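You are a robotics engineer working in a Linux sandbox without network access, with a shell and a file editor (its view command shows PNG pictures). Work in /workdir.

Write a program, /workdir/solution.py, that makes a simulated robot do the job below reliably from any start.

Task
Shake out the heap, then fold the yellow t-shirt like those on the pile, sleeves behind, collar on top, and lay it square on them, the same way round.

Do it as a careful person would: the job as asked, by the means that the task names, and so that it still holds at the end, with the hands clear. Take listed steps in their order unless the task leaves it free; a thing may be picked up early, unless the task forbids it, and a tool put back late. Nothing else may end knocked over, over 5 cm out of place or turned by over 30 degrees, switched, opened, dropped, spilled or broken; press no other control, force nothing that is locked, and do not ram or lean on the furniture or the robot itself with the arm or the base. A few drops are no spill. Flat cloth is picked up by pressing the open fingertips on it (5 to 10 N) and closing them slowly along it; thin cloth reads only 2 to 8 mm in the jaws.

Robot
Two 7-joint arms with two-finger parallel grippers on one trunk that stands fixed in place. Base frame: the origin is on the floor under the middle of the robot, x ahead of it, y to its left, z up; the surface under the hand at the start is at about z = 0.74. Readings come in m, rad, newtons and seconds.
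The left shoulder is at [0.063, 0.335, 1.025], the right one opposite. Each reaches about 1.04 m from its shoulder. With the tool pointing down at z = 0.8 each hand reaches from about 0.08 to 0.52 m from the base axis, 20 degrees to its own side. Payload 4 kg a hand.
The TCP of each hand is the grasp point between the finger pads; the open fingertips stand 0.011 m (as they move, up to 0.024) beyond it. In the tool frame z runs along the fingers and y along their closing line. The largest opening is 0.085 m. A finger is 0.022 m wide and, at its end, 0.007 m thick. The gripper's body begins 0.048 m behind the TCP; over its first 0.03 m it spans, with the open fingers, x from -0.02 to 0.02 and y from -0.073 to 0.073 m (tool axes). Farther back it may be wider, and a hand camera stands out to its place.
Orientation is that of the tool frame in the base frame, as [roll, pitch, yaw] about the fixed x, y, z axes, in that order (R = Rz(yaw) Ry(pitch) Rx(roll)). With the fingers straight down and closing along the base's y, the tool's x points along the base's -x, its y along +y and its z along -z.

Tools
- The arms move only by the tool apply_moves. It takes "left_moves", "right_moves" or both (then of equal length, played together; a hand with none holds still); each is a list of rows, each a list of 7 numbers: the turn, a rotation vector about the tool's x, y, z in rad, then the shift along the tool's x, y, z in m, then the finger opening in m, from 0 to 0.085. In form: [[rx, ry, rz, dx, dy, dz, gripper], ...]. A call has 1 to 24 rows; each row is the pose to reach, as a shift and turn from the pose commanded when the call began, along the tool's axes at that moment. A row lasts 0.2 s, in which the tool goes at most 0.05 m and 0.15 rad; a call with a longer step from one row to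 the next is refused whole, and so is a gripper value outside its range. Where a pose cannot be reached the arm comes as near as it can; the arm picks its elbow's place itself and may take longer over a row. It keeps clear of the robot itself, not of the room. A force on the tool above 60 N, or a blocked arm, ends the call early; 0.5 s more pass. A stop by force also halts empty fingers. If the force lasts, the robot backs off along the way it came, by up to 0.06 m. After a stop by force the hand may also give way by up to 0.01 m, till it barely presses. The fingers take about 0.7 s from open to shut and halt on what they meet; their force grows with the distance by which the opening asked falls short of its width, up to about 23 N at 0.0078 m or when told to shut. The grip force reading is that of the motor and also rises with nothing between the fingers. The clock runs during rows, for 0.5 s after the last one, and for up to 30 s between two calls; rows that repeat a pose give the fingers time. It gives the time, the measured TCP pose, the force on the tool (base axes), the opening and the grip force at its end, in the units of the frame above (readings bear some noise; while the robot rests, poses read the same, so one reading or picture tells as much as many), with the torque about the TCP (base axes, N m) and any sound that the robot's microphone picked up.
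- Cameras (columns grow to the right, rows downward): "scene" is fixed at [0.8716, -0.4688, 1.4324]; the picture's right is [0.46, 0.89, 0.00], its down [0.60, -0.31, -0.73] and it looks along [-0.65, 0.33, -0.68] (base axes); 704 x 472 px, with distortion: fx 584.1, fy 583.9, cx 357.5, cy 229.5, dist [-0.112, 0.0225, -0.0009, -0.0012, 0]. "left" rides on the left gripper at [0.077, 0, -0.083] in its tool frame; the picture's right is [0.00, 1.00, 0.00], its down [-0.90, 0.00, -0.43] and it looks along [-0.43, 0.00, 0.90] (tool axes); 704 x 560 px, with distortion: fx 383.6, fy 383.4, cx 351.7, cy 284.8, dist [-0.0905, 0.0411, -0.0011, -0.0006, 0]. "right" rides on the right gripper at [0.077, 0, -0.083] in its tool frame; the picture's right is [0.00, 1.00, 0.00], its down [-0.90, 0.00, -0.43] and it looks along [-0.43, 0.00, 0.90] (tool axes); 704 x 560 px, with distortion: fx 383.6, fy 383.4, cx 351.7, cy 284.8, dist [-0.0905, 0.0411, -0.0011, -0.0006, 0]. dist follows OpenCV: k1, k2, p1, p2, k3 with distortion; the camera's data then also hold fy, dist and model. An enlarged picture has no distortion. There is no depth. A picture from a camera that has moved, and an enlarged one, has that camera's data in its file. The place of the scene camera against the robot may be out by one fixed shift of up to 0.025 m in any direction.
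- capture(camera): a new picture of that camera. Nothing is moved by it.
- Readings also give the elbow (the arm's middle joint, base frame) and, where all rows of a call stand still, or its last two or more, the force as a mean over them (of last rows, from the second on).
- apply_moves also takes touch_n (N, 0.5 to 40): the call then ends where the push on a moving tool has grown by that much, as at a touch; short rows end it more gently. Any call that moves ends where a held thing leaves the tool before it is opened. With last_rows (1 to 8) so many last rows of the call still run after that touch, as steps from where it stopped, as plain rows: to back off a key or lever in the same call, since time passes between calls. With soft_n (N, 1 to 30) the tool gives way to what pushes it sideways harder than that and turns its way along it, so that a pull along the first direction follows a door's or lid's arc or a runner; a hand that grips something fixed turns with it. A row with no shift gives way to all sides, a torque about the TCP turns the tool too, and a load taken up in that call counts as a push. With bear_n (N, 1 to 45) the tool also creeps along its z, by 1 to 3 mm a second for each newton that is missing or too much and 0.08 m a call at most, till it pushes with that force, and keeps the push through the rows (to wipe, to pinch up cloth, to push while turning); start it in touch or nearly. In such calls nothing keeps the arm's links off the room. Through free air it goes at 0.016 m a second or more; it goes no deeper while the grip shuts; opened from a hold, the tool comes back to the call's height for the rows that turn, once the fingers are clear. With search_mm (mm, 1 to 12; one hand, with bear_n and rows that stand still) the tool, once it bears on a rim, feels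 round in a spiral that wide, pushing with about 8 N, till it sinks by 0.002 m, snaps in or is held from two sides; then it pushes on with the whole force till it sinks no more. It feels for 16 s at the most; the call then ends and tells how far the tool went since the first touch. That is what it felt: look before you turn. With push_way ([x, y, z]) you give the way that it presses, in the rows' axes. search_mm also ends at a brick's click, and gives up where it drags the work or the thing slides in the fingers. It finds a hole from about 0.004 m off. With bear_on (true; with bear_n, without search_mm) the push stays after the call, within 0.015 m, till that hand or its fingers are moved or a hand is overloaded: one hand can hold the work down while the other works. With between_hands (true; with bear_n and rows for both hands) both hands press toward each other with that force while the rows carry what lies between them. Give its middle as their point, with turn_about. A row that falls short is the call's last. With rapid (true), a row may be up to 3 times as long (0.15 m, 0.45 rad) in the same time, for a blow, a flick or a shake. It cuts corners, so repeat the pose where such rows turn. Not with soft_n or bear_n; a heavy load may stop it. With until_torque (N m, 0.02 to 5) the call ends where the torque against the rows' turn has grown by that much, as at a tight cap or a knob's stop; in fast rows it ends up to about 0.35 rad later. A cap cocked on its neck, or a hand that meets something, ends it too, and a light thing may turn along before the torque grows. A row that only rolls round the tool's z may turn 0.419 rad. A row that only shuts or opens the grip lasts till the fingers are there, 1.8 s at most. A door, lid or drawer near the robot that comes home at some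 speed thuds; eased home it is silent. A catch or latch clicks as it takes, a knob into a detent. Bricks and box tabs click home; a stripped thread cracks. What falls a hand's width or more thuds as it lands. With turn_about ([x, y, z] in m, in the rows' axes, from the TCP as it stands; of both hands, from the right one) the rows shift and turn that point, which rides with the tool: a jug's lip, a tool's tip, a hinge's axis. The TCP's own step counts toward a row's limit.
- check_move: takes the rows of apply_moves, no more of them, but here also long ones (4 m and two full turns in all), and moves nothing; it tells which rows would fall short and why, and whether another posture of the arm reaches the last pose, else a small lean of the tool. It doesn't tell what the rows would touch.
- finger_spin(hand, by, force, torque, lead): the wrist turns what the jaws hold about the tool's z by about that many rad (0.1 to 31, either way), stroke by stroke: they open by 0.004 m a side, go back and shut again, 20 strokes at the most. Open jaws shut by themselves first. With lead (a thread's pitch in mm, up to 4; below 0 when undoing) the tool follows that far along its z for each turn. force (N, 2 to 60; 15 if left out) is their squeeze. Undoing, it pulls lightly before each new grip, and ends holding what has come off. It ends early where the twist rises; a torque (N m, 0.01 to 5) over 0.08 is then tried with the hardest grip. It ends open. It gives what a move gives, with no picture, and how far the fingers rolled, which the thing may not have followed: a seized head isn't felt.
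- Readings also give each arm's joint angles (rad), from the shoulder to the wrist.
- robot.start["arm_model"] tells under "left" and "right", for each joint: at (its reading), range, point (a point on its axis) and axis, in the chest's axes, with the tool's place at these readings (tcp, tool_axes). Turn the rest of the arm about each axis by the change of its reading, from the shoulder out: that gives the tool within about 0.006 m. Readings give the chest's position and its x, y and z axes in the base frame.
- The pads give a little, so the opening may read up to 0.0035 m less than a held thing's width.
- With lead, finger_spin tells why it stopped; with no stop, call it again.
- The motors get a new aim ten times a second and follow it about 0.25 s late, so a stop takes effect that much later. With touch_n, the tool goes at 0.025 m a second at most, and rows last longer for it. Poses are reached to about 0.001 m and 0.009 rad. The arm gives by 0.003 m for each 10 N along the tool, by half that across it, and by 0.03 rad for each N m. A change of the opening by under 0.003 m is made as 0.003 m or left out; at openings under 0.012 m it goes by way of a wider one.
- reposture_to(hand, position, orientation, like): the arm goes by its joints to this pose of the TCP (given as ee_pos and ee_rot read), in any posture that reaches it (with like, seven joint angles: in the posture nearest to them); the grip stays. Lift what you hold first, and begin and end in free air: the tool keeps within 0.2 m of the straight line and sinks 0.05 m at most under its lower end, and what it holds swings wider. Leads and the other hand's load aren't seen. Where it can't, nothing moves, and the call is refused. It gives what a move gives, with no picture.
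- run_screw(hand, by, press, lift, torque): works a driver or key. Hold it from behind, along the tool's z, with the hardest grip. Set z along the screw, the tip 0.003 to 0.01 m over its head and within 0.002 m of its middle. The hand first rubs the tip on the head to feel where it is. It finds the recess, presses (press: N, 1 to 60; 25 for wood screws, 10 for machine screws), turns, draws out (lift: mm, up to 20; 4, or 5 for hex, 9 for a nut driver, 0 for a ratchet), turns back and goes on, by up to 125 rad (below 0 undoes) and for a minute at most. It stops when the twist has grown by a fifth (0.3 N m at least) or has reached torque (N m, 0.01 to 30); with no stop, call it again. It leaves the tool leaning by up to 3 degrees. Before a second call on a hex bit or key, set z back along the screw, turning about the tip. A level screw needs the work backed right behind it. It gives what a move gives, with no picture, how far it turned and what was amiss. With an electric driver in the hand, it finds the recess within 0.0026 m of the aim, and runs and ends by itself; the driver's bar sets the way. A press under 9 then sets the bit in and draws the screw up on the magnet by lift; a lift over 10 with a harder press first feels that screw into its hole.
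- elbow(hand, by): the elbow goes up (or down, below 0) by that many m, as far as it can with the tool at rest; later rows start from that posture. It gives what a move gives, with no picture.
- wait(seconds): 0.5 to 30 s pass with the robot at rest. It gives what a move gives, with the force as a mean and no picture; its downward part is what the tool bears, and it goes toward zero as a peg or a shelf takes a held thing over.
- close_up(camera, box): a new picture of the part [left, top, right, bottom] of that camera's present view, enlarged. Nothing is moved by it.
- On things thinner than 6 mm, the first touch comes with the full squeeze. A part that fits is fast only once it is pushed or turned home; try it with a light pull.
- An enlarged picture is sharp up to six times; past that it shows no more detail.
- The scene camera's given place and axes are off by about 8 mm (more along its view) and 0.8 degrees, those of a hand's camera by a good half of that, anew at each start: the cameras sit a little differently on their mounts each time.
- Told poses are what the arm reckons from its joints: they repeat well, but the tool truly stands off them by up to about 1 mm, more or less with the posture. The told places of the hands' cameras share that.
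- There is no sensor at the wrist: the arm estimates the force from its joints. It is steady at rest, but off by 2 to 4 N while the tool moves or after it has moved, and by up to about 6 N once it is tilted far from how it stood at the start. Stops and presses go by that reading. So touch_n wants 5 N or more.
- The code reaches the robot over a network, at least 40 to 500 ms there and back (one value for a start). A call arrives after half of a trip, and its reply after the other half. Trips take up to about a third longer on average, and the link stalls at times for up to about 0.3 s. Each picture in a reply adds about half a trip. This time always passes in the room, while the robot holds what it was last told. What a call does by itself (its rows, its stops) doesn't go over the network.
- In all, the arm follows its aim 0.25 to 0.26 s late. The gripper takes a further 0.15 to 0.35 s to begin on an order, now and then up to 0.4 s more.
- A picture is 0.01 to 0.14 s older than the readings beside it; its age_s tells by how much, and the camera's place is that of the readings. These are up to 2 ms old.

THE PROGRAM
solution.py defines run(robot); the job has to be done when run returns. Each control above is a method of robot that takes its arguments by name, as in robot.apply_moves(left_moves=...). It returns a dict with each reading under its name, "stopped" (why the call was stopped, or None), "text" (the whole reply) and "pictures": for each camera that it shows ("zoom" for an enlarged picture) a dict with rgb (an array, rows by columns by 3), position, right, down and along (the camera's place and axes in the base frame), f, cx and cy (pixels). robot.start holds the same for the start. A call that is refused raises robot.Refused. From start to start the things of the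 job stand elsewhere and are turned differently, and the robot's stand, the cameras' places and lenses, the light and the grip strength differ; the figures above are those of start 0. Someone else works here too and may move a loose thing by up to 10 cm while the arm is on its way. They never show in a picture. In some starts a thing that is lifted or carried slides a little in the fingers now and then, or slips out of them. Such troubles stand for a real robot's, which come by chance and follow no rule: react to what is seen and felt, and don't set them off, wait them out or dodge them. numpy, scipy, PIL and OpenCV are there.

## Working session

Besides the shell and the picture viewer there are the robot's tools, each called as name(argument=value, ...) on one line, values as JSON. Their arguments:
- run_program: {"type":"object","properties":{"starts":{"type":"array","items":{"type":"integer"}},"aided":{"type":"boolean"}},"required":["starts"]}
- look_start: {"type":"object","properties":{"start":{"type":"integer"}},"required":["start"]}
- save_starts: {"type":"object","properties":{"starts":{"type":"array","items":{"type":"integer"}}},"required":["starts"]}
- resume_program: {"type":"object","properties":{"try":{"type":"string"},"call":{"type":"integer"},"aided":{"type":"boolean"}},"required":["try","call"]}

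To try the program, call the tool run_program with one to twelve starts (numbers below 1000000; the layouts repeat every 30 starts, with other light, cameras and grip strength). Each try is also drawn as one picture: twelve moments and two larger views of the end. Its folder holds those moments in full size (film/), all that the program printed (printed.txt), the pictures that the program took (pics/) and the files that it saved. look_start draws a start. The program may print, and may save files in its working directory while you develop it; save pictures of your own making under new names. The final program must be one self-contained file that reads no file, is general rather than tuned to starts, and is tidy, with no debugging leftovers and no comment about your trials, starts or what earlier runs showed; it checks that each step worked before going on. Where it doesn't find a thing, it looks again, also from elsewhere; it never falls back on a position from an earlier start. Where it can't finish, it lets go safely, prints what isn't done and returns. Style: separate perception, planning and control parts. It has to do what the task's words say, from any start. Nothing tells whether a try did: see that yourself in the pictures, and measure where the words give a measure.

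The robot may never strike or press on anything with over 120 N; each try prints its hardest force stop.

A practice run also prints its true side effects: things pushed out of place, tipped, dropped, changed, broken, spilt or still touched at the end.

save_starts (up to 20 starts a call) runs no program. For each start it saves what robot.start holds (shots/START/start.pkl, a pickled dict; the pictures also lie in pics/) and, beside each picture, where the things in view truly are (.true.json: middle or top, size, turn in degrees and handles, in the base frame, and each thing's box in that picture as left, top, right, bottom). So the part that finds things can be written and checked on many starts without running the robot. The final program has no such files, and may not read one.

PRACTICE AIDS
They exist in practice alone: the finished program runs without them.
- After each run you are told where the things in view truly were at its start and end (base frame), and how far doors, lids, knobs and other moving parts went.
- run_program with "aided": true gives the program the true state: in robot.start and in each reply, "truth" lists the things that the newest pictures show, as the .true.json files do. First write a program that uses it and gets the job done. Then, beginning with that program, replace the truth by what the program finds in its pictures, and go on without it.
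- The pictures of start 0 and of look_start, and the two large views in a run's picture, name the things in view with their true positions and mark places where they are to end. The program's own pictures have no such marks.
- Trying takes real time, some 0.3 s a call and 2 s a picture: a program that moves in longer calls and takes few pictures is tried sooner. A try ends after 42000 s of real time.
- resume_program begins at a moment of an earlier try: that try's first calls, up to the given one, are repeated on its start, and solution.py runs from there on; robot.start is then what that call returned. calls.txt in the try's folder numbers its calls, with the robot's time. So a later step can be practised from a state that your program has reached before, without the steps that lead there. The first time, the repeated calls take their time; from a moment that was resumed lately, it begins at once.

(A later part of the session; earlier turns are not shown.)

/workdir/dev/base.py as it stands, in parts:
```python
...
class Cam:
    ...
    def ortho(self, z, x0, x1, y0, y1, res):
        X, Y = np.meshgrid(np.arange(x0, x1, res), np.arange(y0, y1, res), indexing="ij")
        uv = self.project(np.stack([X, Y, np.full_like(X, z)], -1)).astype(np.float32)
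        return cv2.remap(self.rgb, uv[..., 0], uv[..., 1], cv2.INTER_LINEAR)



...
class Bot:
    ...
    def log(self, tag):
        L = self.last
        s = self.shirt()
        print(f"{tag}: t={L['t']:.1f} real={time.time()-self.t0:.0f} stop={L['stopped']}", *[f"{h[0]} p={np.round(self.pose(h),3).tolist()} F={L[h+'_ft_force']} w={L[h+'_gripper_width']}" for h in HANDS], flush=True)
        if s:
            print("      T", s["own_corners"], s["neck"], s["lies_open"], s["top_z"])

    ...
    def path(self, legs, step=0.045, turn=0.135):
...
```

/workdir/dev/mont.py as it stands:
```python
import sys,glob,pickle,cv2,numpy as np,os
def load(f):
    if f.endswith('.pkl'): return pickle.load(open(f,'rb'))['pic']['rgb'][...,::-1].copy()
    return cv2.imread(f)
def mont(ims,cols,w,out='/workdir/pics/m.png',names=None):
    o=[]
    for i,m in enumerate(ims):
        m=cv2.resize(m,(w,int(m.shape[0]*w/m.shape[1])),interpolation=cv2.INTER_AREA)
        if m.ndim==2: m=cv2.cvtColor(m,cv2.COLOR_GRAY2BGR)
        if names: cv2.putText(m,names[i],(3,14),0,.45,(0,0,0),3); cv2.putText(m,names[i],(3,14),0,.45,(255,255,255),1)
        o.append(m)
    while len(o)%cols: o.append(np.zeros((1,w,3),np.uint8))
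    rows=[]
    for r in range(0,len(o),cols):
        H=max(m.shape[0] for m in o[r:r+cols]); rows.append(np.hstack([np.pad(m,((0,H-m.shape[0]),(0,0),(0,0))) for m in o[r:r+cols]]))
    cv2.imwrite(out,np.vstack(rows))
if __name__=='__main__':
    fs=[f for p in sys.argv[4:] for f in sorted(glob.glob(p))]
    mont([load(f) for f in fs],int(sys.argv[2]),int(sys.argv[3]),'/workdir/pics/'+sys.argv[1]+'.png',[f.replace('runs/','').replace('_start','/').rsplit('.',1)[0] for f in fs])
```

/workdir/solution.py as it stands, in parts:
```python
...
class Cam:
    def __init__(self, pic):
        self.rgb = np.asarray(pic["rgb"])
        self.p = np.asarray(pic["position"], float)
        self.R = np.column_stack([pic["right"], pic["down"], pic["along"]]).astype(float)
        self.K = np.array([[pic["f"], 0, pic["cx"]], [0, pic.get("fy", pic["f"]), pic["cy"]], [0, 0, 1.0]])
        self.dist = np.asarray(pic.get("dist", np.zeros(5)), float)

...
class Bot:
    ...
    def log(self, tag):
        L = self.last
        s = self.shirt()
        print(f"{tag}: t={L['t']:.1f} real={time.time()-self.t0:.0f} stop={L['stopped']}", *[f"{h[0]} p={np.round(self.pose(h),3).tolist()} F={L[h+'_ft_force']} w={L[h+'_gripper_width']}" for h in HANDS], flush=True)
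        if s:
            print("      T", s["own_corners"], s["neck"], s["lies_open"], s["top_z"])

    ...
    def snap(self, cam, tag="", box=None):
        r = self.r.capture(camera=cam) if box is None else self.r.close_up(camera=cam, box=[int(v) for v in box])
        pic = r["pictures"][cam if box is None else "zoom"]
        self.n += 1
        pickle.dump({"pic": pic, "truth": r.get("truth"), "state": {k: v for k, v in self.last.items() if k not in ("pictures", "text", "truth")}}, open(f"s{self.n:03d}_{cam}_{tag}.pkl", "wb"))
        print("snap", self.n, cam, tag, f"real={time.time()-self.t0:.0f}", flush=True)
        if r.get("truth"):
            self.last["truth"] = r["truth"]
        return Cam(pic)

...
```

View /workdir/pics/m.png

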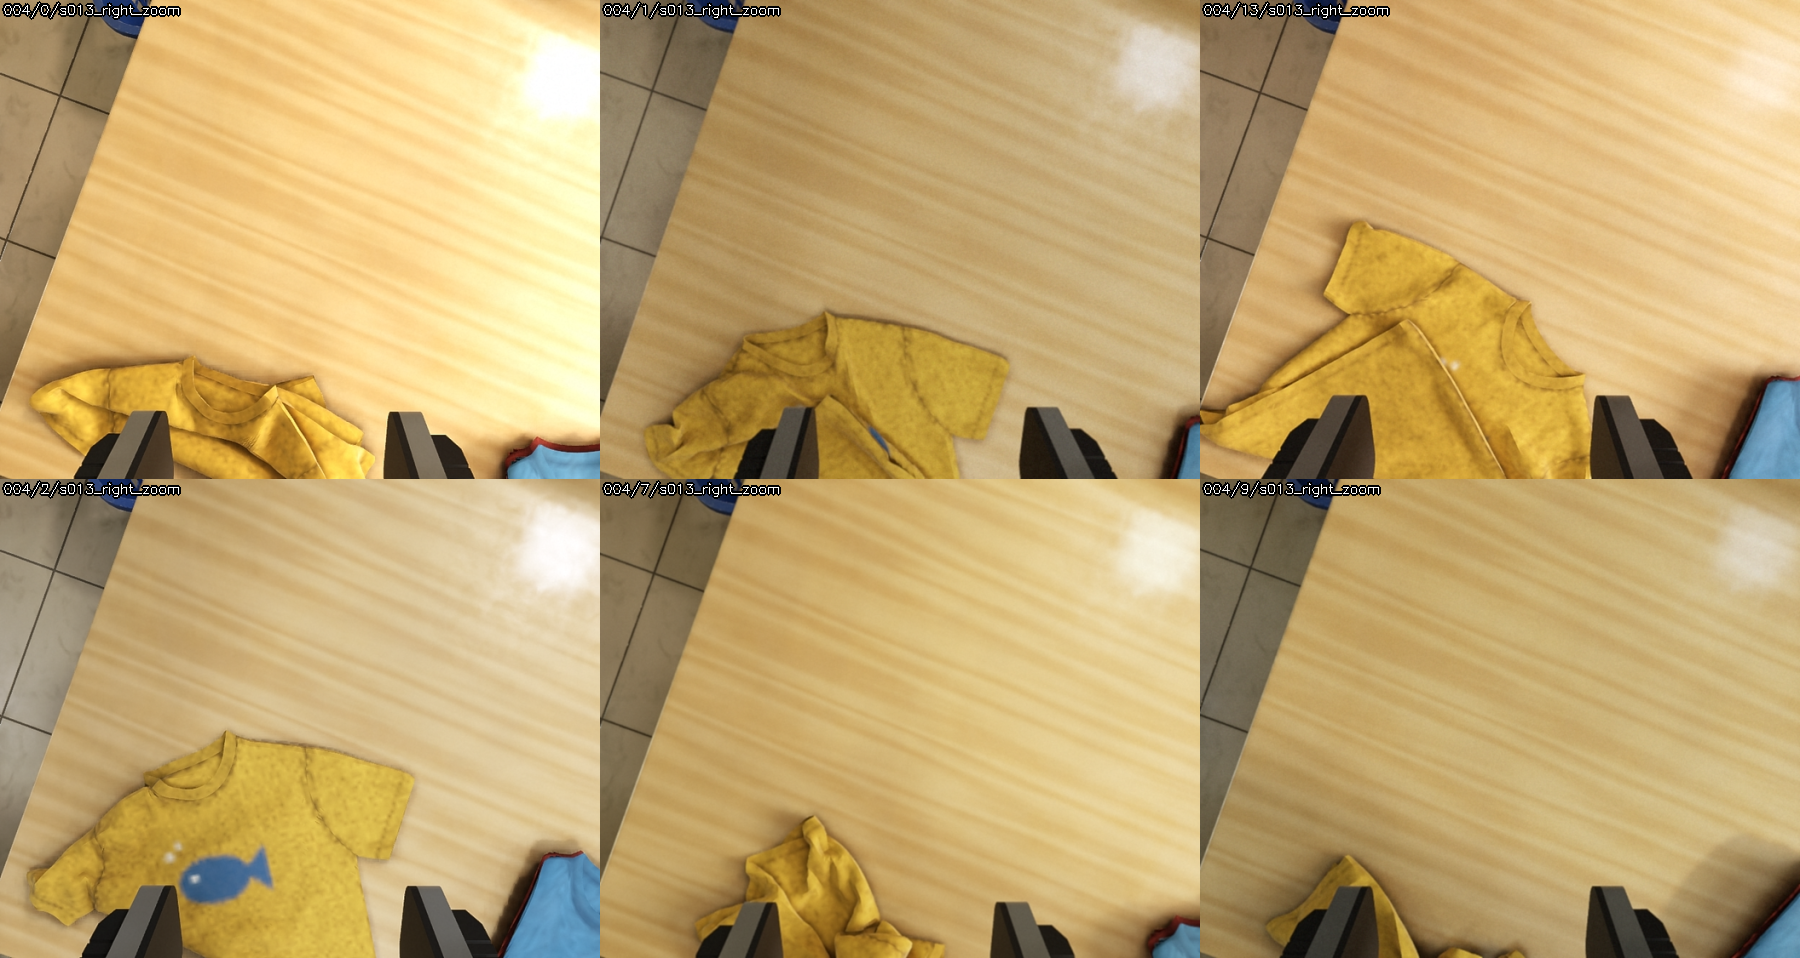

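View /workdir/pics/m2.png

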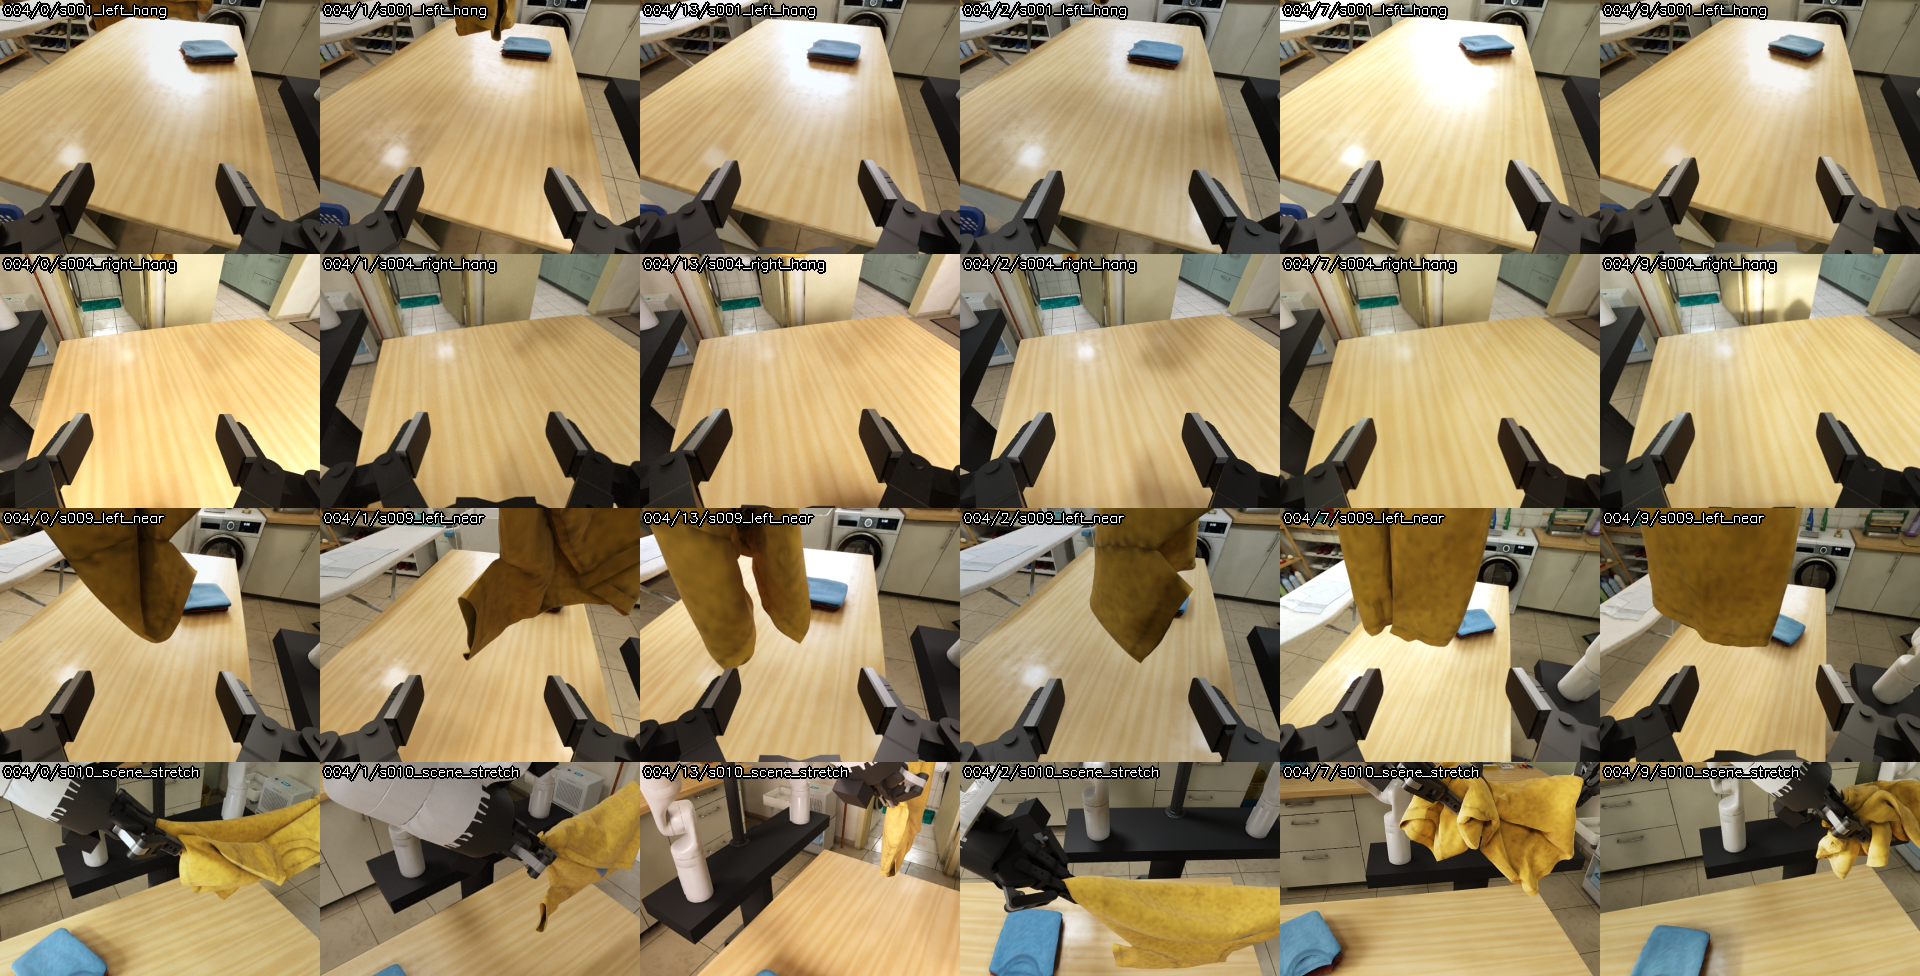

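```bash
cd /workdir; paste runs/004_start13/calls.txt runs/004_start1/calls.txt | head -22; python3 - <<'E'
import sys; sys.path.insert(0,'/workdir/dev')
from base import *
from mont import mont
ims=[]
for i in (1,2,13):
    d=pickle.load(open(f'/workdir/runs/004_start{i}/s012_right_top.pkl','rb'))
    o=Cam(d['pic']).ortho(0.745,0.25,0.75,-0.45,0.2,0.001)[...,::-1].copy()
    for x in np.arange(0.3,.75,0.1): cv2.line(o,(0,int((x-.25)/.001)),(900,int((x-.25)/.001)),(255,0,0),1)
    for y in np.arange(-.4,.2,0.1): cv2.line(o,(int((y+.45)/.001),0),(int((y+.45)/.001),600),(255,0,0),1)
    t=d['truth'][0]
    for k in t['own_corners']+[t['neck']]: cv2.circle(o,(int((k[1]+.45)/.001),int((k[0]-.25)/.001)),3,(0,0,255),-1)
    ims.append(o)
mont(ims,3,650)
E
```

```text
1 3.3 s apply_moves	1 3.1 s apply_moves
2 6.3 s apply_moves	2 6.0 s apply_moves
3 12.9 s apply_moves	3 11.2 s apply_moves
4 17.9 s apply_moves	4 15.1 s apply_moves
5 18.6 s capture	5 15.3 s capture
6 19.3 s capture	6 15.6 s capture
7 22.6 s apply_moves	7 17.4 s apply_moves
8 23.1 s capture	8 17.6 s capture
9 31.1 s apply_moves	9 23.4 s apply_moves
10 36.6 s apply_moves	10 28.5 s apply_moves
11 37.2 s capture	11 28.7 s capture
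12 37.9 s capture	12 29.0 s capture
13 40.0 s apply_moves	13 31.6 s apply_moves
14 40.5 s capture	14 31.8 s capture
15 47.6 s apply_moves	15 35.6 s apply_moves
16 53.8 s apply_moves	16 41.2 s apply_moves
17 54.3 s capture	17 41.5 s capture
18 55.0 s capture	18 41.8 s capture
19 58.0 s apply_moves	19 43.9 s apply_moves
20 58.5 s capture	20 44.2 s capture
21 63.3 s apply_moves	21 47.0 s apply_moves
22 66.9 s apply_moves	22 49.9 s apply_moves
```

View /workdir/pics/m.png

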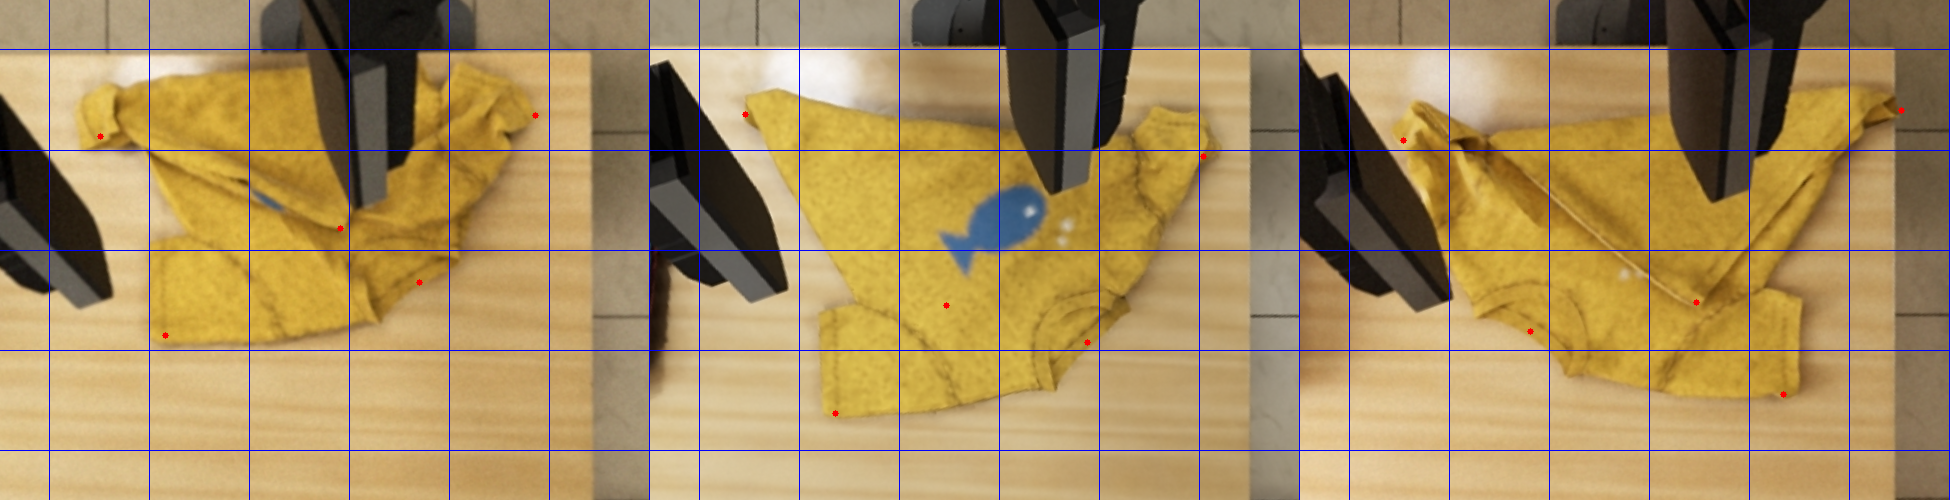

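```bash
cd /workdir; python3 - <<'E'
import sys,glob; sys.path.insert(0,'/workdir/dev')
from base import *
from mont import mont,load
fs=['runs/004_start0/s012_right_top.pkl','runs/004_start1/s012_right_top.pkl','runs/004_start9/s012_right_top.pkl','shots/10/pics/000_right.png','shots/7/pics/000_left.png','shots/13/pics/000_right.png','shots/4/pics/000_left.png','shots/7/pics/000_right.png','shots/9/pics/000_right.png']
ims=[]
for f in fs:
    im=load(f); g=cv2.GaussianBlur(im.astype(np.float32),(0,0),.8)+6
    u=np.log(g[...,1]/g[...,0]); v=np.log(g[...,2]/g[...,1])
    s=u-1.0*v
    H=np.histogram2d(v.ravel(),u.ravel(),bins=(140,176),range=((-.1,.6),(0,1.76)))[0]
    H=cv2.resize(cv2.applyColorMap(np.uint8(np.clip(np.log1p(H)*35,0,255)),cv2.COLORMAP_JET),(704,560))
    ims+=[cv2.applyColorMap(np.uint8(np.clip(s/1.2,0,1)*255),cv2.COLORMAP_JET),H]
mont(ims,6,320)
E
```

```text
(no output)
```

View /workdir/pics/m.png

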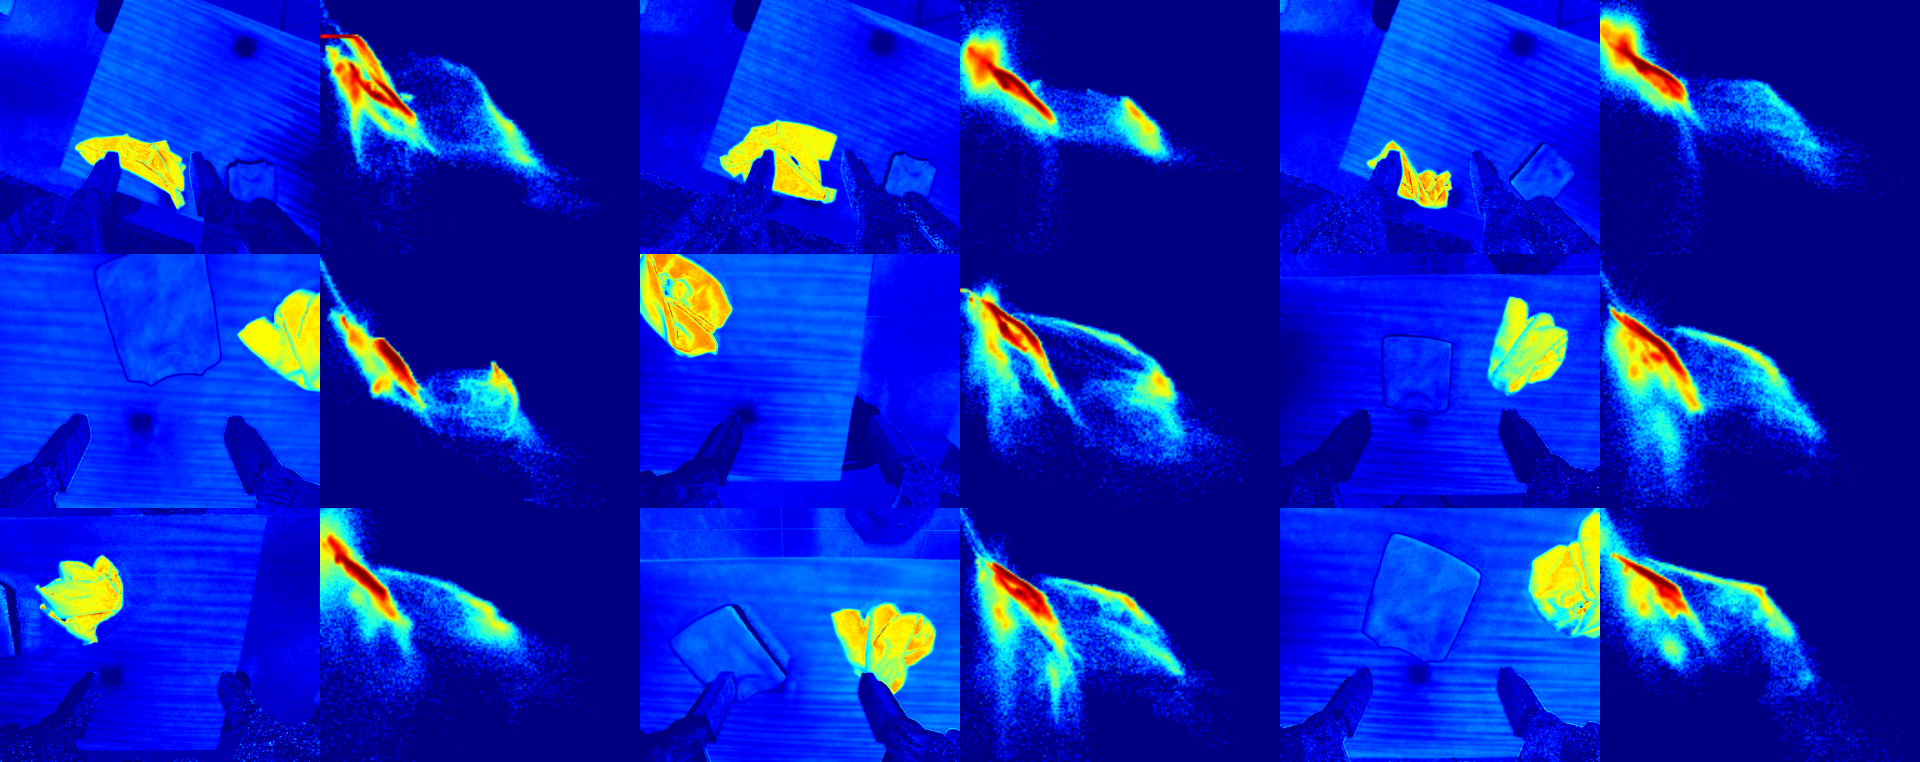

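```bash
mkdir -p /workdir/src; cd /workdir; cat > src/00_head.py <<'E'
import itertools

import cv2
import numpy as np
from scipy import ndimage
from scipy.optimize import least_squares
from scipy.spatial.transform import Rotation

HANDS = ("left", "right")
SIDE = {"left": 1.0, "right": -1.0}
OPEN = 0.085
rad = np.radians


def unit(v):
    v = np.asarray(v, float)
    return v / (np.linalg.norm(v, axis=-1, keepdims=True) + 1e-12)


def way(angle):
    return np.array([np.cos(angle), np.sin(angle)])


def angle_of(v):
    return np.arctan2(v[..., 1], v[..., 0])


def wrap(angle):
    return (angle + np.pi) % (2 * np.pi) - np.pi


def normal(v):
    """v turned a quarter turn anticlockwise."""
    return np.array([-v[1], v[0]])


def dist(a, b):
    return np.linalg.norm(np.asarray(a, float) - b, axis=-1)
E
cat > src/10_camera.py <<'E'


class Camera:
    """One picture with the geometry of the camera that took it."""

    def __init__(self, pic):
        self.rgb = np.asarray(pic["rgb"])
        self.place = np.asarray(pic["position"], float)
        self.axes = np.column_stack([pic["right"], pic["down"], pic["along"]]).astype(float)
        self.focal = np.array([pic["f"], pic.get("fy", pic["f"])], float)
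        self.centre = np.array([pic["cx"], pic["cy"]], float)
        self.lens = np.asarray(pic.get("dist", np.zeros(5)), float)

    def project(self, points):
        q = (np.asarray(points, float) - self.place) @ self.axes
        x, y = np.moveaxis(q[..., :2] / np.maximum(q[..., 2:], 1e-3), -1, 0)
        k1, k2, p1, p2, k3 = self.lens
        r2 = np.minimum(x * x + y * y, 4.0)
        gain = 1 + r2 * (k1 + r2 * (k2 + r2 * k3))
        bent = [x * gain + 2 * p1 * x * y + p2 * (r2 + 2 * x * x),
                y * gain + 2 * p2 * x * y + p1 * (r2 + 2 * y * y)]
        return np.stack(bent, -1) * self.focal + self.centre

    def rays(self, pixels):
        bent = (np.asarray(pixels, float) - self.centre) / self.focal
        flat = cv2.undistortPoints(bent.reshape(-1, 1, 2), np.eye(3), self.lens).reshape(-1, 2)
        return unit(np.column_stack([flat, np.ones(len(flat))]) @ self.axes.T)

    def on_plane(self, pixels, z):
        rays = self.rays(pixels)
        return self.place[:2] + rays[:, :2] * (z - self.place[2]) / rays[:, 2:]


class TopView:
    """A picture redrawn as a map of a level plane: rows run along x, columns along y."""

    ORIGIN = np.array([0.15, -0.90])
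    SIZE = np.array([0.95, 1.20])
    CELL = 0.0015

    def __init__(self, camera, z):
        rows, cols = (self.SIZE / self.CELL).astype(int)
        self.xy = self.ORIGIN + self.CELL * np.moveaxis(np.mgrid[:rows, :cols], 0, -1)
        uv = camera.project(np.dstack([self.xy, np.full((rows, cols), z)])).astype(np.float32)
        self.rgb = cv2.remap(camera.rgb, uv, None, cv2.INTER_LINEAR)
        self.seen = ((uv > 1) & (uv < np.array(camera.rgb.shape[1::-1]) - 2)).all(-1)
        red, green, blue = np.moveaxis(np.log(cv2.GaussianBlur(np.float32(self.rgb), (0, 0), 0.8) + 6), -1, 0)
        lit = self.seen & (green > np.log(35))
        self.warm = lit & (red - blue > 0.25)
        self.blue = lit & (blue - red > 0.25)
        self.yellowness = np.where(self.warm, 2 * green - red - blue, 0)

    def to_xy(self, cells):
        """(column, row) as OpenCV gives them to base x, y."""
        return self.ORIGIN + self.CELL * np.asarray(cells, float)[..., ::-1]

    def to_cells(self, xy):
        return ((np.asarray(xy) - self.ORIGIN) / self.CELL)[..., ::-1]

    def largest(self, mask):
        """Outline, in base x, y, of the largest patch of a mask; None if there is none."""
        mask = cv2.morphologyEx(np.uint8(mask), cv2.MORPH_OPEN, np.ones((3, 3)))
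        mask = cv2.morphologyEx(mask, cv2.MORPH_CLOSE, np.ones((3, 3)))
        outlines, _ = cv2.findContours(mask, cv2.RETR_EXTERNAL, cv2.CHAIN_APPROX_NONE)
        best = max(outlines, key=cv2.contourArea, default=None)
        if best is None or cv2.contourArea(best) * self.CELL ** 2 < 0.004:
            return None
        return self.to_xy(best[:, 0])

    def shirt_outline(self):
        wood = np.median(self.yellowness[self.warm])
        return self.largest(self.yellowness > wood + 0.22)
E
cat > src/30_arms.py <<'E'


SHOULDER = {hand: np.array([0.063, 0.335 * SIDE[hand], 1.025]) for hand in HANDS}
UPPER_ARM, FOREARM, HAND_LENGTH = 0.421, 0.314, 0.309


def pose(point, heading, lean=(0.0, 0.0)):
    """A hand pose: TCP, the lean of the fingers from straight down, the side its camera is on."""
    return np.array([*point, *lean, heading], float)


def tool_axes(q):
    q = np.asarray(q, float)
    zero = np.zeros_like(q[..., 0])
    lean = Rotation.from_rotvec(np.stack([q[..., 4], -q[..., 3], zero], -1))
    spin = Rotation.from_rotvec(np.stack([zero, zero, q[..., 5]], -1))
    return (lean * spin).as_matrix() * [1.0, -1.0, -1.0]


def fingertip_reach(opening):
    """How far the fingertips stand beyond the TCP at this opening."""
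    return np.sqrt(0.0571 ** 2 - (opening / 2 - 0.005) ** 2) - 0.0329


class ArmShape:
    """The arm, elbow up, at a series of poses: balls that cover it and the strain on its joints."""

    HAND_BALLS = np.array([[0, 0, 0, 0.025], [0, 0.045, -0.06, 0.028], [0, -0.045, -0.06, 0.028],
                           [0.077, 0, -0.095, 0.032], [0.055, 0, -0.17, 0.04], [0, 0, -0.11, 0.05],
                           [0, 0, -0.16, 0.05], [0, 0, -0.21, 0.05], [0, 0, -0.26, 0.055],
                           [0, 0, -HAND_LENGTH, 0.06]])

    def __init__(self, hand, poses):
        axes = tool_axes(poses)
        wrist = poses[:, :3] - HAND_LENGTH * axes[:, :, 2]
        span = dist(wrist, SHOULDER[hand])
        out = unit(wrist - SHOULDER[hand])
        up = unit([0, 0, 1] - out * out[:, 2:])
        held = np.clip(span, 0.15, UPPER_ARM + FOREARM - 0.002)[:, None]
        along = (held ** 2 + UPPER_ARM ** 2 - FOREARM ** 2) / (2 * held)
        elbow = SHOULDER[hand] + along * out + np.sqrt(UPPER_ARM ** 2 - along ** 2) * up
        bend = np.arccos(np.clip((unit(wrist - elbow) * axes[:, :, 2]).sum(1), -1, 1))
        twist = np.abs(poses[:, 5] - angle_of(out))
        self.strain = np.maximum(0, [10 * (span - 0.705), 10 * (0.29 - span), bend - rad(108),
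                                     rad(20) - bend, twist - rad(155)])
        on_hand = poses[:, None, :3] + np.einsum("nij,kj->nki", axes, self.HAND_BALLS[:, :3])
        on_forearm = wrist[:, None] + np.linspace(0.2, 1, 5)[:, None] * (elbow - wrist)[:, None]
        self.balls = np.concatenate([on_hand, on_forearm], 1)
        self.radii = np.r_[self.HAND_BALLS[:, 3], np.full(5, 0.055)]

    def gap_to(self, other):
        gaps = dist(self.balls[:, :, None], other.balls[:, None]) - self.radii[:, None] - other.radii
        return gaps.min((1, 2))


class Track:
    """What one hand is to do: pinch at the first point, closing along `closing`, then pass the others.

    Points are fingertip places (x, y, height over the table); turns are about the vertical.
    """

    def __init__(self, points, closing, turns=0.0, slack=rad(15)):
        self.points = np.array(points, float)
        self.closing = closing
        self.turns = np.zeros(len(self.points)) + turns
        self.slack = slack


def plan_poses(tracks, table_z):
    """Leans and headings that keep the tracks in reach and the arms apart: (poses, cost, fault)."""
    hands = list(tracks)
    count = len(tracks[hands[0]].points)

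    def build(values, headings):
        poses = {}
        for hand, heading, v in zip(hands, headings, values.reshape(len(hands), count, 2)):
            track = tracks[hand]
            heading = heading + v[0, 0]
            leans = np.vstack([v[0, 1] * way(heading), v[1:]])
            q = np.column_stack([track.points + [0, 0, table_z], leans, heading + track.turns])
            q[:, :3] -= fingertip_reach(0) * tool_axes(q)[:, :, 2]
            poses[hand] = q
        return poses

    def faults(poses):
        shapes = [ArmShape(hand, np.vstack([q, (q[1:] + q[:-1]) / 2, q[[0, -1]] + [0, 0, 0.06, 0, 0, 0]]))
                  for hand, q in poses.items()]
        found = [shape.strain.ravel() for shape in shapes]
        if len(shapes) == 2:
            found.append(10 * np.maximum(0, 0.04 - shapes[0].gap_to(shapes[1])))
        return np.concatenate(found)

    def residuals(values, headings):
        poses = build(values, headings)
        terms = [12 * faults(poses)]
        for hand, heading in zip(hands, headings):
            leans = poses[hand][:, 3:5]
            terms += [0.3 * leans.ravel(), 0.6 * leans[[0, -1]].ravel(), 0.7 * np.diff(leans, axis=0).ravel(),
                      [0.3 * (poses[hand][0, 5] - heading) / tracks[hand].slack]]
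        return np.concatenate(terms)

    options = []
    for hand, track in tracks.items():
        outward = angle_of(track.points[:, :2] - SHOULDER[hand][:2]) - track.turns
        middle = (outward.min() + outward.max()) / 2
        options.append([middle + wrap(track.closing + s * np.pi / 2 - middle) for s in (1, -1)])
    fits = [(least_squares(residuals, np.zeros(len(hands) * count * 2), args=(headings,), max_nfev=25, ftol=1e-3),
             headings) for headings in itertools.product(*options)]
    fit, headings = min(fits, key=lambda item: item[0].cost)
    poses = build(fit.x, headings)
    return poses, fit.cost, faults(poses).max()
E
cat > src/50_motion.py <<'E'


class Arms:
    """Moves the hands through absolute poses. A state is a pose followed by the finger opening."""

    def __init__(self, robot):
        self.robot = robot
        self.reading = robot.start
        self.state = {}
        for hand in HANDS:
            outward = angle_of(self.position(hand) - SHOULDER[hand])
            heading = outward - SIDE[hand] * self.reading[hand + "_joint angles"][6]
            self.state[hand] = np.r_[self.measured(hand, heading), min(self.opening(hand), OPEN)]

    def position(self, hand):
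        return np.array(self.reading[hand + "_ee_pos"], float)

    def rotation(self, hand):
        return Rotation.from_euler("xyz", self.reading[hand + "_ee_rot"]).as_matrix()

    def opening(self, hand):
        return self.reading[hand + "_gripper_width"]

    def push(self, hand):
        return self.reading[hand + "_ft_force"][2]

    def measured(self, hand, near_heading):
        axes = self.rotation(hand)
        lean = unit(axes[:2, 2]) * np.arccos(np.clip(-axes[2, 2], -1, 1))
        heading = angle_of(Rotation.from_rotvec([-lean[1], lean[0], 0]).apply(axes[:, 0]))
        return pose(self.position(hand), near_heading + wrap(heading - near_heading), lean)

    def rows(self, legs, step, turn):
        """Cuts legs into rows of states. A leg maps hands to poses and may give grip, rows and step."""
        now = {hand: self.state[hand] for hand in HANDS if any(hand in leg for leg in legs)}
        rows = []
        for leg in legs:
            goal = {hand: np.r_[leg.get(hand, state)[:6], leg.get("grip", state[6])] for hand, state in now.items()}
            count = leg.get("rows", 1)
            for hand in now:
                samples = Rotation.from_matrix(tool_axes(np.linspace(now[hand], goal[hand], 9)))
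                swing = 8 * (samples[:-1].inv() * samples[1:]).magnitude().max()
                shift = dist(goal[hand][:3], now[hand][:3])
                count = max(count, int(np.ceil(max(shift / leg.get("step", step), swing / turn))))
            rows += [{hand: now[hand] + (goal[hand] - now[hand]) * (k + 1) / count for hand in now}
                     for k in range(count)]
            now = goal
        return rows

    def move(self, *legs, **options):
        """Plays the legs; returns whether they ran to their end."""
        rows = self.rows(legs, *((0.11, 0.36) if options.get("rapid") else (0.044, 0.13)))
        for first in range(0, len(rows), 24):
            part = rows[first:first + 24]
            moves = {}
            for hand in part[0]:
                origin, axes = self.state[hand][:3], tool_axes(self.state[hand])
                states = np.array([row[hand] for row in part])
                turns = Rotation.from_matrix(axes.T @ tool_axes(states)).as_rotvec()
                moves[hand + "_moves"] = np.column_stack(
                    [turns, (states[:, :3] - origin) @ axes, np.clip(states[:, 6], 0, OPEN)]).tolist()
            self.reading = self.robot.apply_moves(**moves, **options)
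            self.aim = part[-1]
            for hand, state in part[-1].items():
                self.state[hand] = np.r_[self.measured(hand, state[5]), state[6]]
            if self.reading["stopped"]:
                return False
        return True
E
cat > dev/spy.py <<'E'


import pickle as _pk, time as _tm, sys as _sys


def LOG(*a):
    with open("log.txt", "a") as f:
        print(*[np.round(x, 4).tolist() if isinstance(x, (np.ndarray, float, np.floating)) else x for x in a], file=f)


class Spy:
    def __init__(self, robot):
        self._r, self.start, self.Refused = robot, robot.start, robot.Refused
        self.n, self.t0, self.last = 0, _tm.time(), robot.start

    def shirt(self):
        for t in self.last.get("truth") or []:
            if "yellow" in t["name"]:
                return t

    def __getattr__(self, name):
        fn = getattr(self._r, name)

        def call(**kw):
            r = fn(**kw)
            self.n += 1
            fr = _sys._getframe(1)
            who = fr.f_back.f_code.co_name
            head = f"#{self.n} {name} {who} t={r.get('t')} real={_tm.time() - self.t0:.0f}"
            if name in ("capture", "close_up"):
                pic = r["pictures"]["zoom" if name == "close_up" else kw["camera"]]
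                meta = {k: v for k, v in pic.items() if k != "rgb"}
                _pk.dump({"pic": meta, "png": cv2.imencode(".png", pic["rgb"])[1], "truth": r.get("truth")}, open(f"s{self.n:03d}_{kw['camera']}_{who}.pkl", "wb"))
                if r.get("truth"):
                    self.last = dict(self.last, truth=r["truth"])
                LOG(head, {k: v for k, v in (self.shirt() or {}).items() if k in ("own_corners", "neck", "lies_open", "top_z")})
            elif "left_ee_pos" in r:
                self.last = r
                hs = [h for h in HANDS if h + "_moves" in kw or kw.get("hand") == h]
                part = fr.f_locals.get("part")
                txt = [f"{h[0]}{np.round(r[h + '_ee_pos'], 4).tolist()} F{r[h + '_ft_force']} w{r[h + '_gripper_width']}" + (f" SHORT {dist(part[-1][h][:3], r[h + '_ee_pos']):.3f} {r[h + '_joint angles']}" if part and dist(part[-1][h][:3], r[h + '_ee_pos']) > 0.007 else "") for h in hs]
                extra = [l for l in r["text"].split("\n") if l and not l.startswith(("left_", "right_", "chest", "t:", "left joints", "right joints"))]
                LOG(head, f"rows={len(part) if part else ''}", *txt, r["stopped"] or "", *extra)
            return r
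        return call


_run = run


def run(robot):
    _run(Spy(robot))
E
cat > dev/e3.py <<'E'


PARK = {"left": pose([0.40, 0.30, 1.02], rad(-40)), "right": pose([0.45, -0.13, 1.30], 0, (rad(19), 0))}
UP = np.array([0, 0, 1.0, 0, 0, 0])


class Exp:
    def __init__(self, robot):
        self.robot, self.arms = robot, Arms(robot)
        self.z = 0.74
        self.felt = {h: 0.74 for h in HANDS}
        self.gap, self.depth, self.bear = 0.04, 0.0, False

    def feel(self):
        for h, xy in (("left", (0.5, 0.06)), ("right", (0.70, -0.2))):
            q = pose([*xy, 0.74 + 0.024], PARK[h][5])
            self.arms.move({h: q + 0.12 * UP, "grip": 0}, rapid=True)
            self.arms.move({h: q + 0.02 * UP})
            f0 = self.arms.push(h)
            self.arms.move({h: q - 0.02 * UP, "step": 0.004}, touch_n=8)
            f = self.arms.push(h) - f0
            self.felt[h] = self.arms.position(h)[2] - 0.024
            LOG("felt", h, self.felt[h], f)
            self.arms.move({h: q + 0.15 * UP}, {h: PARK[h], "grip": OPEN}, rapid=True)

    def look(self):
        self.arms.move({**PARK, "grip": OPEN}, rapid=True)
        cam = Camera(self.robot.capture(camera="right")["pictures"]["right"])
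        self.robot.close_up(camera="right", box=[130, 0, 574, 353])
        return TopView(cam, self.z + 0.004).shirt_outline()

    def at(self, h, q, opening, height):
        ax = tool_axes(q)
        tip = q[:3] + fingertip_reach(0) * ax[:, 2]
        tip[2] = self.felt[h] + height + 0.011 * abs(ax[2, 0])
        return np.r_[tip - fingertip_reach(opening) * ax[:, 2], q[3:]]

    def pinch(self, Q, height=None):
        a = self.arms
        h0 = -self.depth if height is None else height
        at = lambda w, z: {h: self.at(h, q[0], w, z) for h, q in Q.items()}
        a.move({**at(self.gap, 0.14), "grip": self.gap}, rapid=True)
        ws = np.linspace(self.gap, 0, 6)[1:]
        if self.bear and height is None:
            a.move(at(self.gap, 0.02), {**at(self.gap, 0.003), "rows": 2})
            a.move({**at(self.gap, 0.003), "rows": 3}, *[{"grip": w} for w in ws], bear_n=8)
        else:
            a.move(at(self.gap, h0 + 0.02), {**at(self.gap, h0), "rows": 2}, *[{**at(w, h0 + 0.0002 * i), "grip": w} for i, w in enumerate(ws)])
        LOG("pinched", [a.opening(h) for h in Q])

    def release(self, Q):
        a = self.arms
        a.move({**{h: a.state[h] for h in Q}, "grip": 0.035}, {h: a.state[h][:6] + 0.09 * UP for h in Q})

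    def plan(self, tracks):
        Q, cost, fault = plan_poses(tracks, self.z)
        LOG("plan", cost, fault, *[np.degrees(q[:, 3:]).round() for q in Q.values()])
        return Q

    def shake(self, Q, i, d):
        at = lambda s: {h: q[i] + s * np.r_[d, 0, 0, 0] for h, q in Q.items()}
        return [at(1), at(0), at(1), at(0), {"rows": 2}]

    def trail(self, p, closing, height=None, top=0.56):
        F, N = np.array([0.86, -0.26]), np.array([0.39, 0.02])
        Q = self.plan({"right": Track([[*p, 0], [*p, 0.15], [*F, top], [*(F + 0.2 * (N - F)), top * 0.55], [*(F + 0.6 * (N - F)), 0.12], [*N, 0.02]], closing, slack=rad(40))})
        self.pinch(Q, height)
        leg = lambda i, **k: {**{h: q[i] for h, q in Q.items()}, **k}
        self.arms.move(leg(1, step=0.05), leg(2, step=0.08), *self.shake(Q, 2, [0, 0, -0.08]), rapid=True)
        self.arms.move(leg(3), leg(4), leg(5))
        self.release(Q)
        return N

    def spread(self, pts, closings, width, end, toward, hang, shake=True):
        """pts: two points; ends at end +- width/2 along normal(toward)."""
        best = None
        d = way(toward)
        n = normal(d)
        start = end - min(hang + 0.04, self.room(end, -d)) * d
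        for order in ((0, 1), (1, 0)):
            for sign in (1, -1):
                turn = wrap(angle_of(sign * n) - angle_of(pts[order[0]] - pts[order[1]]))
                if abs(turn) > rad(140) or (pts[order[0]] - pts[order[1]])[1] < -0.1 or (sign * n)[1] < -0.3:
                    continue
                tr = {}
                for h, i in zip(HANDS, order):
                    o = sign * SIDE[h] * n * width / 2
                    m = (pts[0] + pts[1]) / 2
                    half = way(angle_of(pts[i] - m) + turn / 2) * width / 2
                    tr[h] = Track([[*pts[i], 0], [*pts[i], 0.1], [*((m + start) / 2 + half), hang * 0.8], [*(start + o), hang + 0.04], [*(start + 0.2 * (end - start) + o), hang * 0.6], [*(start + 0.6 * (end - start) + o), hang * 0.2], [*(end + o), 0.012]], closings[i], np.array([0, 0, .5, 1, 1, 1, 1]) * turn, slack=rad(25))
                Q, cost, fault = plan_poses(tr, self.z)
                if best is None or cost < best[1]:
                    best = Q, cost, fault
        Q = best[0]
        LOG("plan", best[1], best[2], *[np.degrees(q[:, 3:]).round() for q in Q.values()])
        self.pinch(Q)
        leg = lambda i, **k: {**{h: q[i] for h, q in Q.items()}, **k}
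        self.arms.move(leg(1, step=0.05), leg(2, step=0.07), leg(3, step=0.07), *(self.shake(Q, 3, [0, 0, -0.06]) if shake else [{"rows": 2}]), rapid=True)
        self.robot.capture(camera="scene")
        self.arms.move(leg(4), leg(5), leg(6))
        self.release(Q)

    def room(self, p, d):
        lo, hi = np.array([0.34, -0.36]), np.array([0.80, 0.10])
        return min(((hi[k] if d[k] > 0 else lo[k]) - p[k]) / d[k] for k in (0, 1) if abs(d[k]) > 1e-3)


def tip_of(outline, origin, inset=0.018):
    tip = outline[dist(outline, origin).argmax()]
    near = outline[dist(outline, tip) < 0.04]
    inward = unit(unit(near.mean(0) - tip) + 0.5 * unit(origin - tip))
    return tip + inset * inward, angle_of(inward)


def run(robot):
    e = Exp(robot)
    k = STARTS.index(round(float(robot.start["pictures"]["scene"]["position"][0]), 4))
    e.bear = k % 4 == 3
    e.depth = [0.0, 0.002, -0.001, 0][k % 4]
    across = np.pi / 2 * (k // 4 != 1)
    reach = [0.13, 0.17, 0.21][k % 3]
    LOG("variant", k, e.bear, e.depth, across, reach)
    e.arms.move(PARK, rapid=True)
    e.feel()
    o = e.look()
    if k % 2:
        N = e.trail(o.mean(0), np.pi / 2, 0.035, 0.48)
    else:
        p, a = tip_of(o, o.mean(0))
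        N = e.trail(p, a + across)
    for it in range(3):
        o = e.look()
        p, a = tip_of(o, N)
        p2, a2 = tip_of(o, p)
        LOG("length", dist(p, p2))
        if dist(p, p2) > 0.44 or it == 2:
            break
        e.trail(p, a + across)
    e.spread([p, p2], [a + across, a2 + across], dist(p, p2) - 0.005, np.array([0.40, -0.13]), np.pi, 0.30)
    o = e.look()
    neck = np.array(robot.shirt()["neck"][:2])
    i = dist(o, neck).argmin()
    if robot.shirt()["lies_open"] < 0.5 or dist(o[i], neck) > 0.03:
        return
    o = np.roll(o, -i, 0)
    pts, cl = [], []
    for oo in (o, o[::-1]):
        j = np.argmax(dist(oo, neck) > reach)
        n = normal(unit(oo[j + 10] - oo[j - 10]))
        if cv2.pointPolygonTest(np.float32(o), tuple(oo[j] + 0.006 * n), False) < 0:
            n = -n
        pts.append(oo[j] + 0.014 * n)
        cl.append(angle_of(n) + (np.pi / 2 if k >= 8 else 0))
    e.spread(pts, cl, 2 * reach * 0.93, np.array([0.38, -0.12]), np.pi, 0.38)
    e.look()
E
python3 - <<'E'
import pickle
S=[round(float(pickle.load(open(f'/workdir/shots/{i}/start.pkl','rb'))['pictures']['scene']['position'][0]),4) for i in (0,1,2,3,4,5,7,9,10,12,13,16)]
open('/workdir/dev/starts.py','w').write(f'\nSTARTS = {S}\n')
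E
cat > dev/fake.py <<'E'
"""Dry run: ideal kinematic robot, replays stored pictures; catches exceptions and refused rows."""
import sys,pickle,numpy as np,importlib.util,os,time
from scipy.spatial.transform import Rotation as R
class Fake:
    class Refused(Exception): pass
    def __init__(s,pics):
        s.start=pickle.load(open('/workdir/shots/2/start.pkl','rb')); s.r=dict(s.start); s.pics=pics; s.r['text']=''
    def apply_moves(s,rapid=False,**kw):
        s.r=dict(s.r); s.r['stopped']=None
        for h in ('left','right'):
            if h+'_moves' not in kw: continue
            m=np.array(kw[h+'_moves']); assert 1<=len(m)<=24
            mm=np.vstack([np.zeros(7),m]); k=3 if rapid else 1
            assert np.linalg.norm(np.diff(mm[:,3:6],axis=0),axis=1).max()<=.05*k
            rr=R.from_rotvec(mm[:,:3]); assert (rr[:-1].inv()*rr[1:]).magnitude().max()<=.15*k
            R0=R.from_euler('xyz',s.r[h+'_ee_rot'])
            p=np.array(s.r[h+'_ee_pos'])+R0.apply(m[-1,3:6])
            if 'touch_n' in kw: p[2]=max(p[2],.764); s.r['stopped']='touch'
            s.r[h+'_ee_pos']=p.tolist(); s.r[h+'_ee_rot']=(R0*rr[-1]).as_euler('xyz').tolist(); s.r[h+'_gripper_width']=max(m[-1,6],.004)
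        s.r['t']+=len(m)*.2+.7
        return s.r
    def capture(s,camera):
        d=s.pics[0]; s.r['truth']=d['truth']; return {'pictures':{camera:d['pic'],'zoom':d['pic']},'truth':d['truth']}
    def close_up(s,camera,box): return s.capture(camera)
if __name__=='__main__':
    sp=importlib.util.spec_from_file_location('s','/workdir/solution.py'); m=importlib.util.module_from_spec(sp); sp.loader.exec_module(m)
    os.makedirs('/tmp/fake',exist_ok=True); os.chdir('/tmp/fake'); open('log.txt','w')
    m.run(Fake([pickle.load(open('/workdir/runs/004_start2/s012_right_top.pkl','rb'))]))
E
cat src/00* src/10* src/30* src/50* dev/e3.py dev/starts.py dev/spy.py > solution.py; time python3 dev/fake.py; cut -c1-420 /tmp/fake/log.txt | grep -v -e capture -e close_up | grep -e plan -e spread -e length
```

```text
plan 0.2448 0.0011 [[0.0, 2.0, 87.0], [25.0, 4.0, 87.0], [54.0, 6.0, 87.0], [34.0, 4.0, 87.0], [21.0, 2.0, 87.0], [11.0, 1.0, 87.0]]
length 0.4468
plan 0.0445 0.0007 [[3.0, -2.0, -39.0], [7.0, -3.0, -39.0], [12.0, -4.0, -57.0], [19.0, -7.0, -76.0], [12.0, -4.0, -76.0], [7.0, -2.0, -76.0], [4.0, -1.0, -76.0]] [[1.0, -1.0, -47.0], [4.0, -1.0, -47.0], [9.0, -1.0, -66.0], [14.0, -1.0, -84.0], [8.0, -0.0, -84.0], [4.0, -0.0, -84.0], [0.0, -0.0, -84.0]]
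#23 apply_moves spread t=43.30000000000001 real=1 rows=15 l[0.732, 0.0937, 1.1024] F[0.0, 0.0, 0.0] w0.004 r[0.7341, -0.3506, 1.1032] F[0.0, 0.0, 0.0] w0.004 
#25 apply_moves spread t=46.60000000000001 real=1 rows=13 l[0.3984, 0.0914, 0.7759] F[0.0, 0.0, 0.0] w0.004 r[0.3999, -0.3509, 0.776] F[0.0, 0.0, 0.0] w0.004 
plan 0.1711 0.0006 [[4.0, -3.0, -43.0], [11.0, -5.0, -43.0], [21.0, -8.0, -62.0], [35.0, -13.0, -82.0], [22.0, -8.0, -82.0], [13.0, -4.0, -82.0], [6.0, -2.0, -82.0]] [[0.0, -0.0, 93.0], [8.0, 0.0, 93.0], [18.0, 0.0, 73.0], [31.0, 1.0, 54.0], [18.0, 0.0, 54.0], [8.0, -0.0, 54.0], [-1.0, -0.0, 54.0]]
#32 apply_moves spread t=58.100000000000016 real=2 rows=16 l[0.7864, 0.0802, 1.1791] F[0.0, 0.0, 0.0] w0.004 r[0.7877, -0.3155, 1.1806] F[0.0, 0.0, 0.0] w0.004 
#34 apply_moves spread t=62.000000000000014 real=3 rows=16 l[0.3776, 0.0759, 0.7759] F[0.0, 0.0, 0.0] w0.004 r[0.3805, -0.3151, 0.776] F[0.0, 0.0, 0.0] w0.004 
real	0m3.162s
user	0m3.052s
sys	0m0.182s
```

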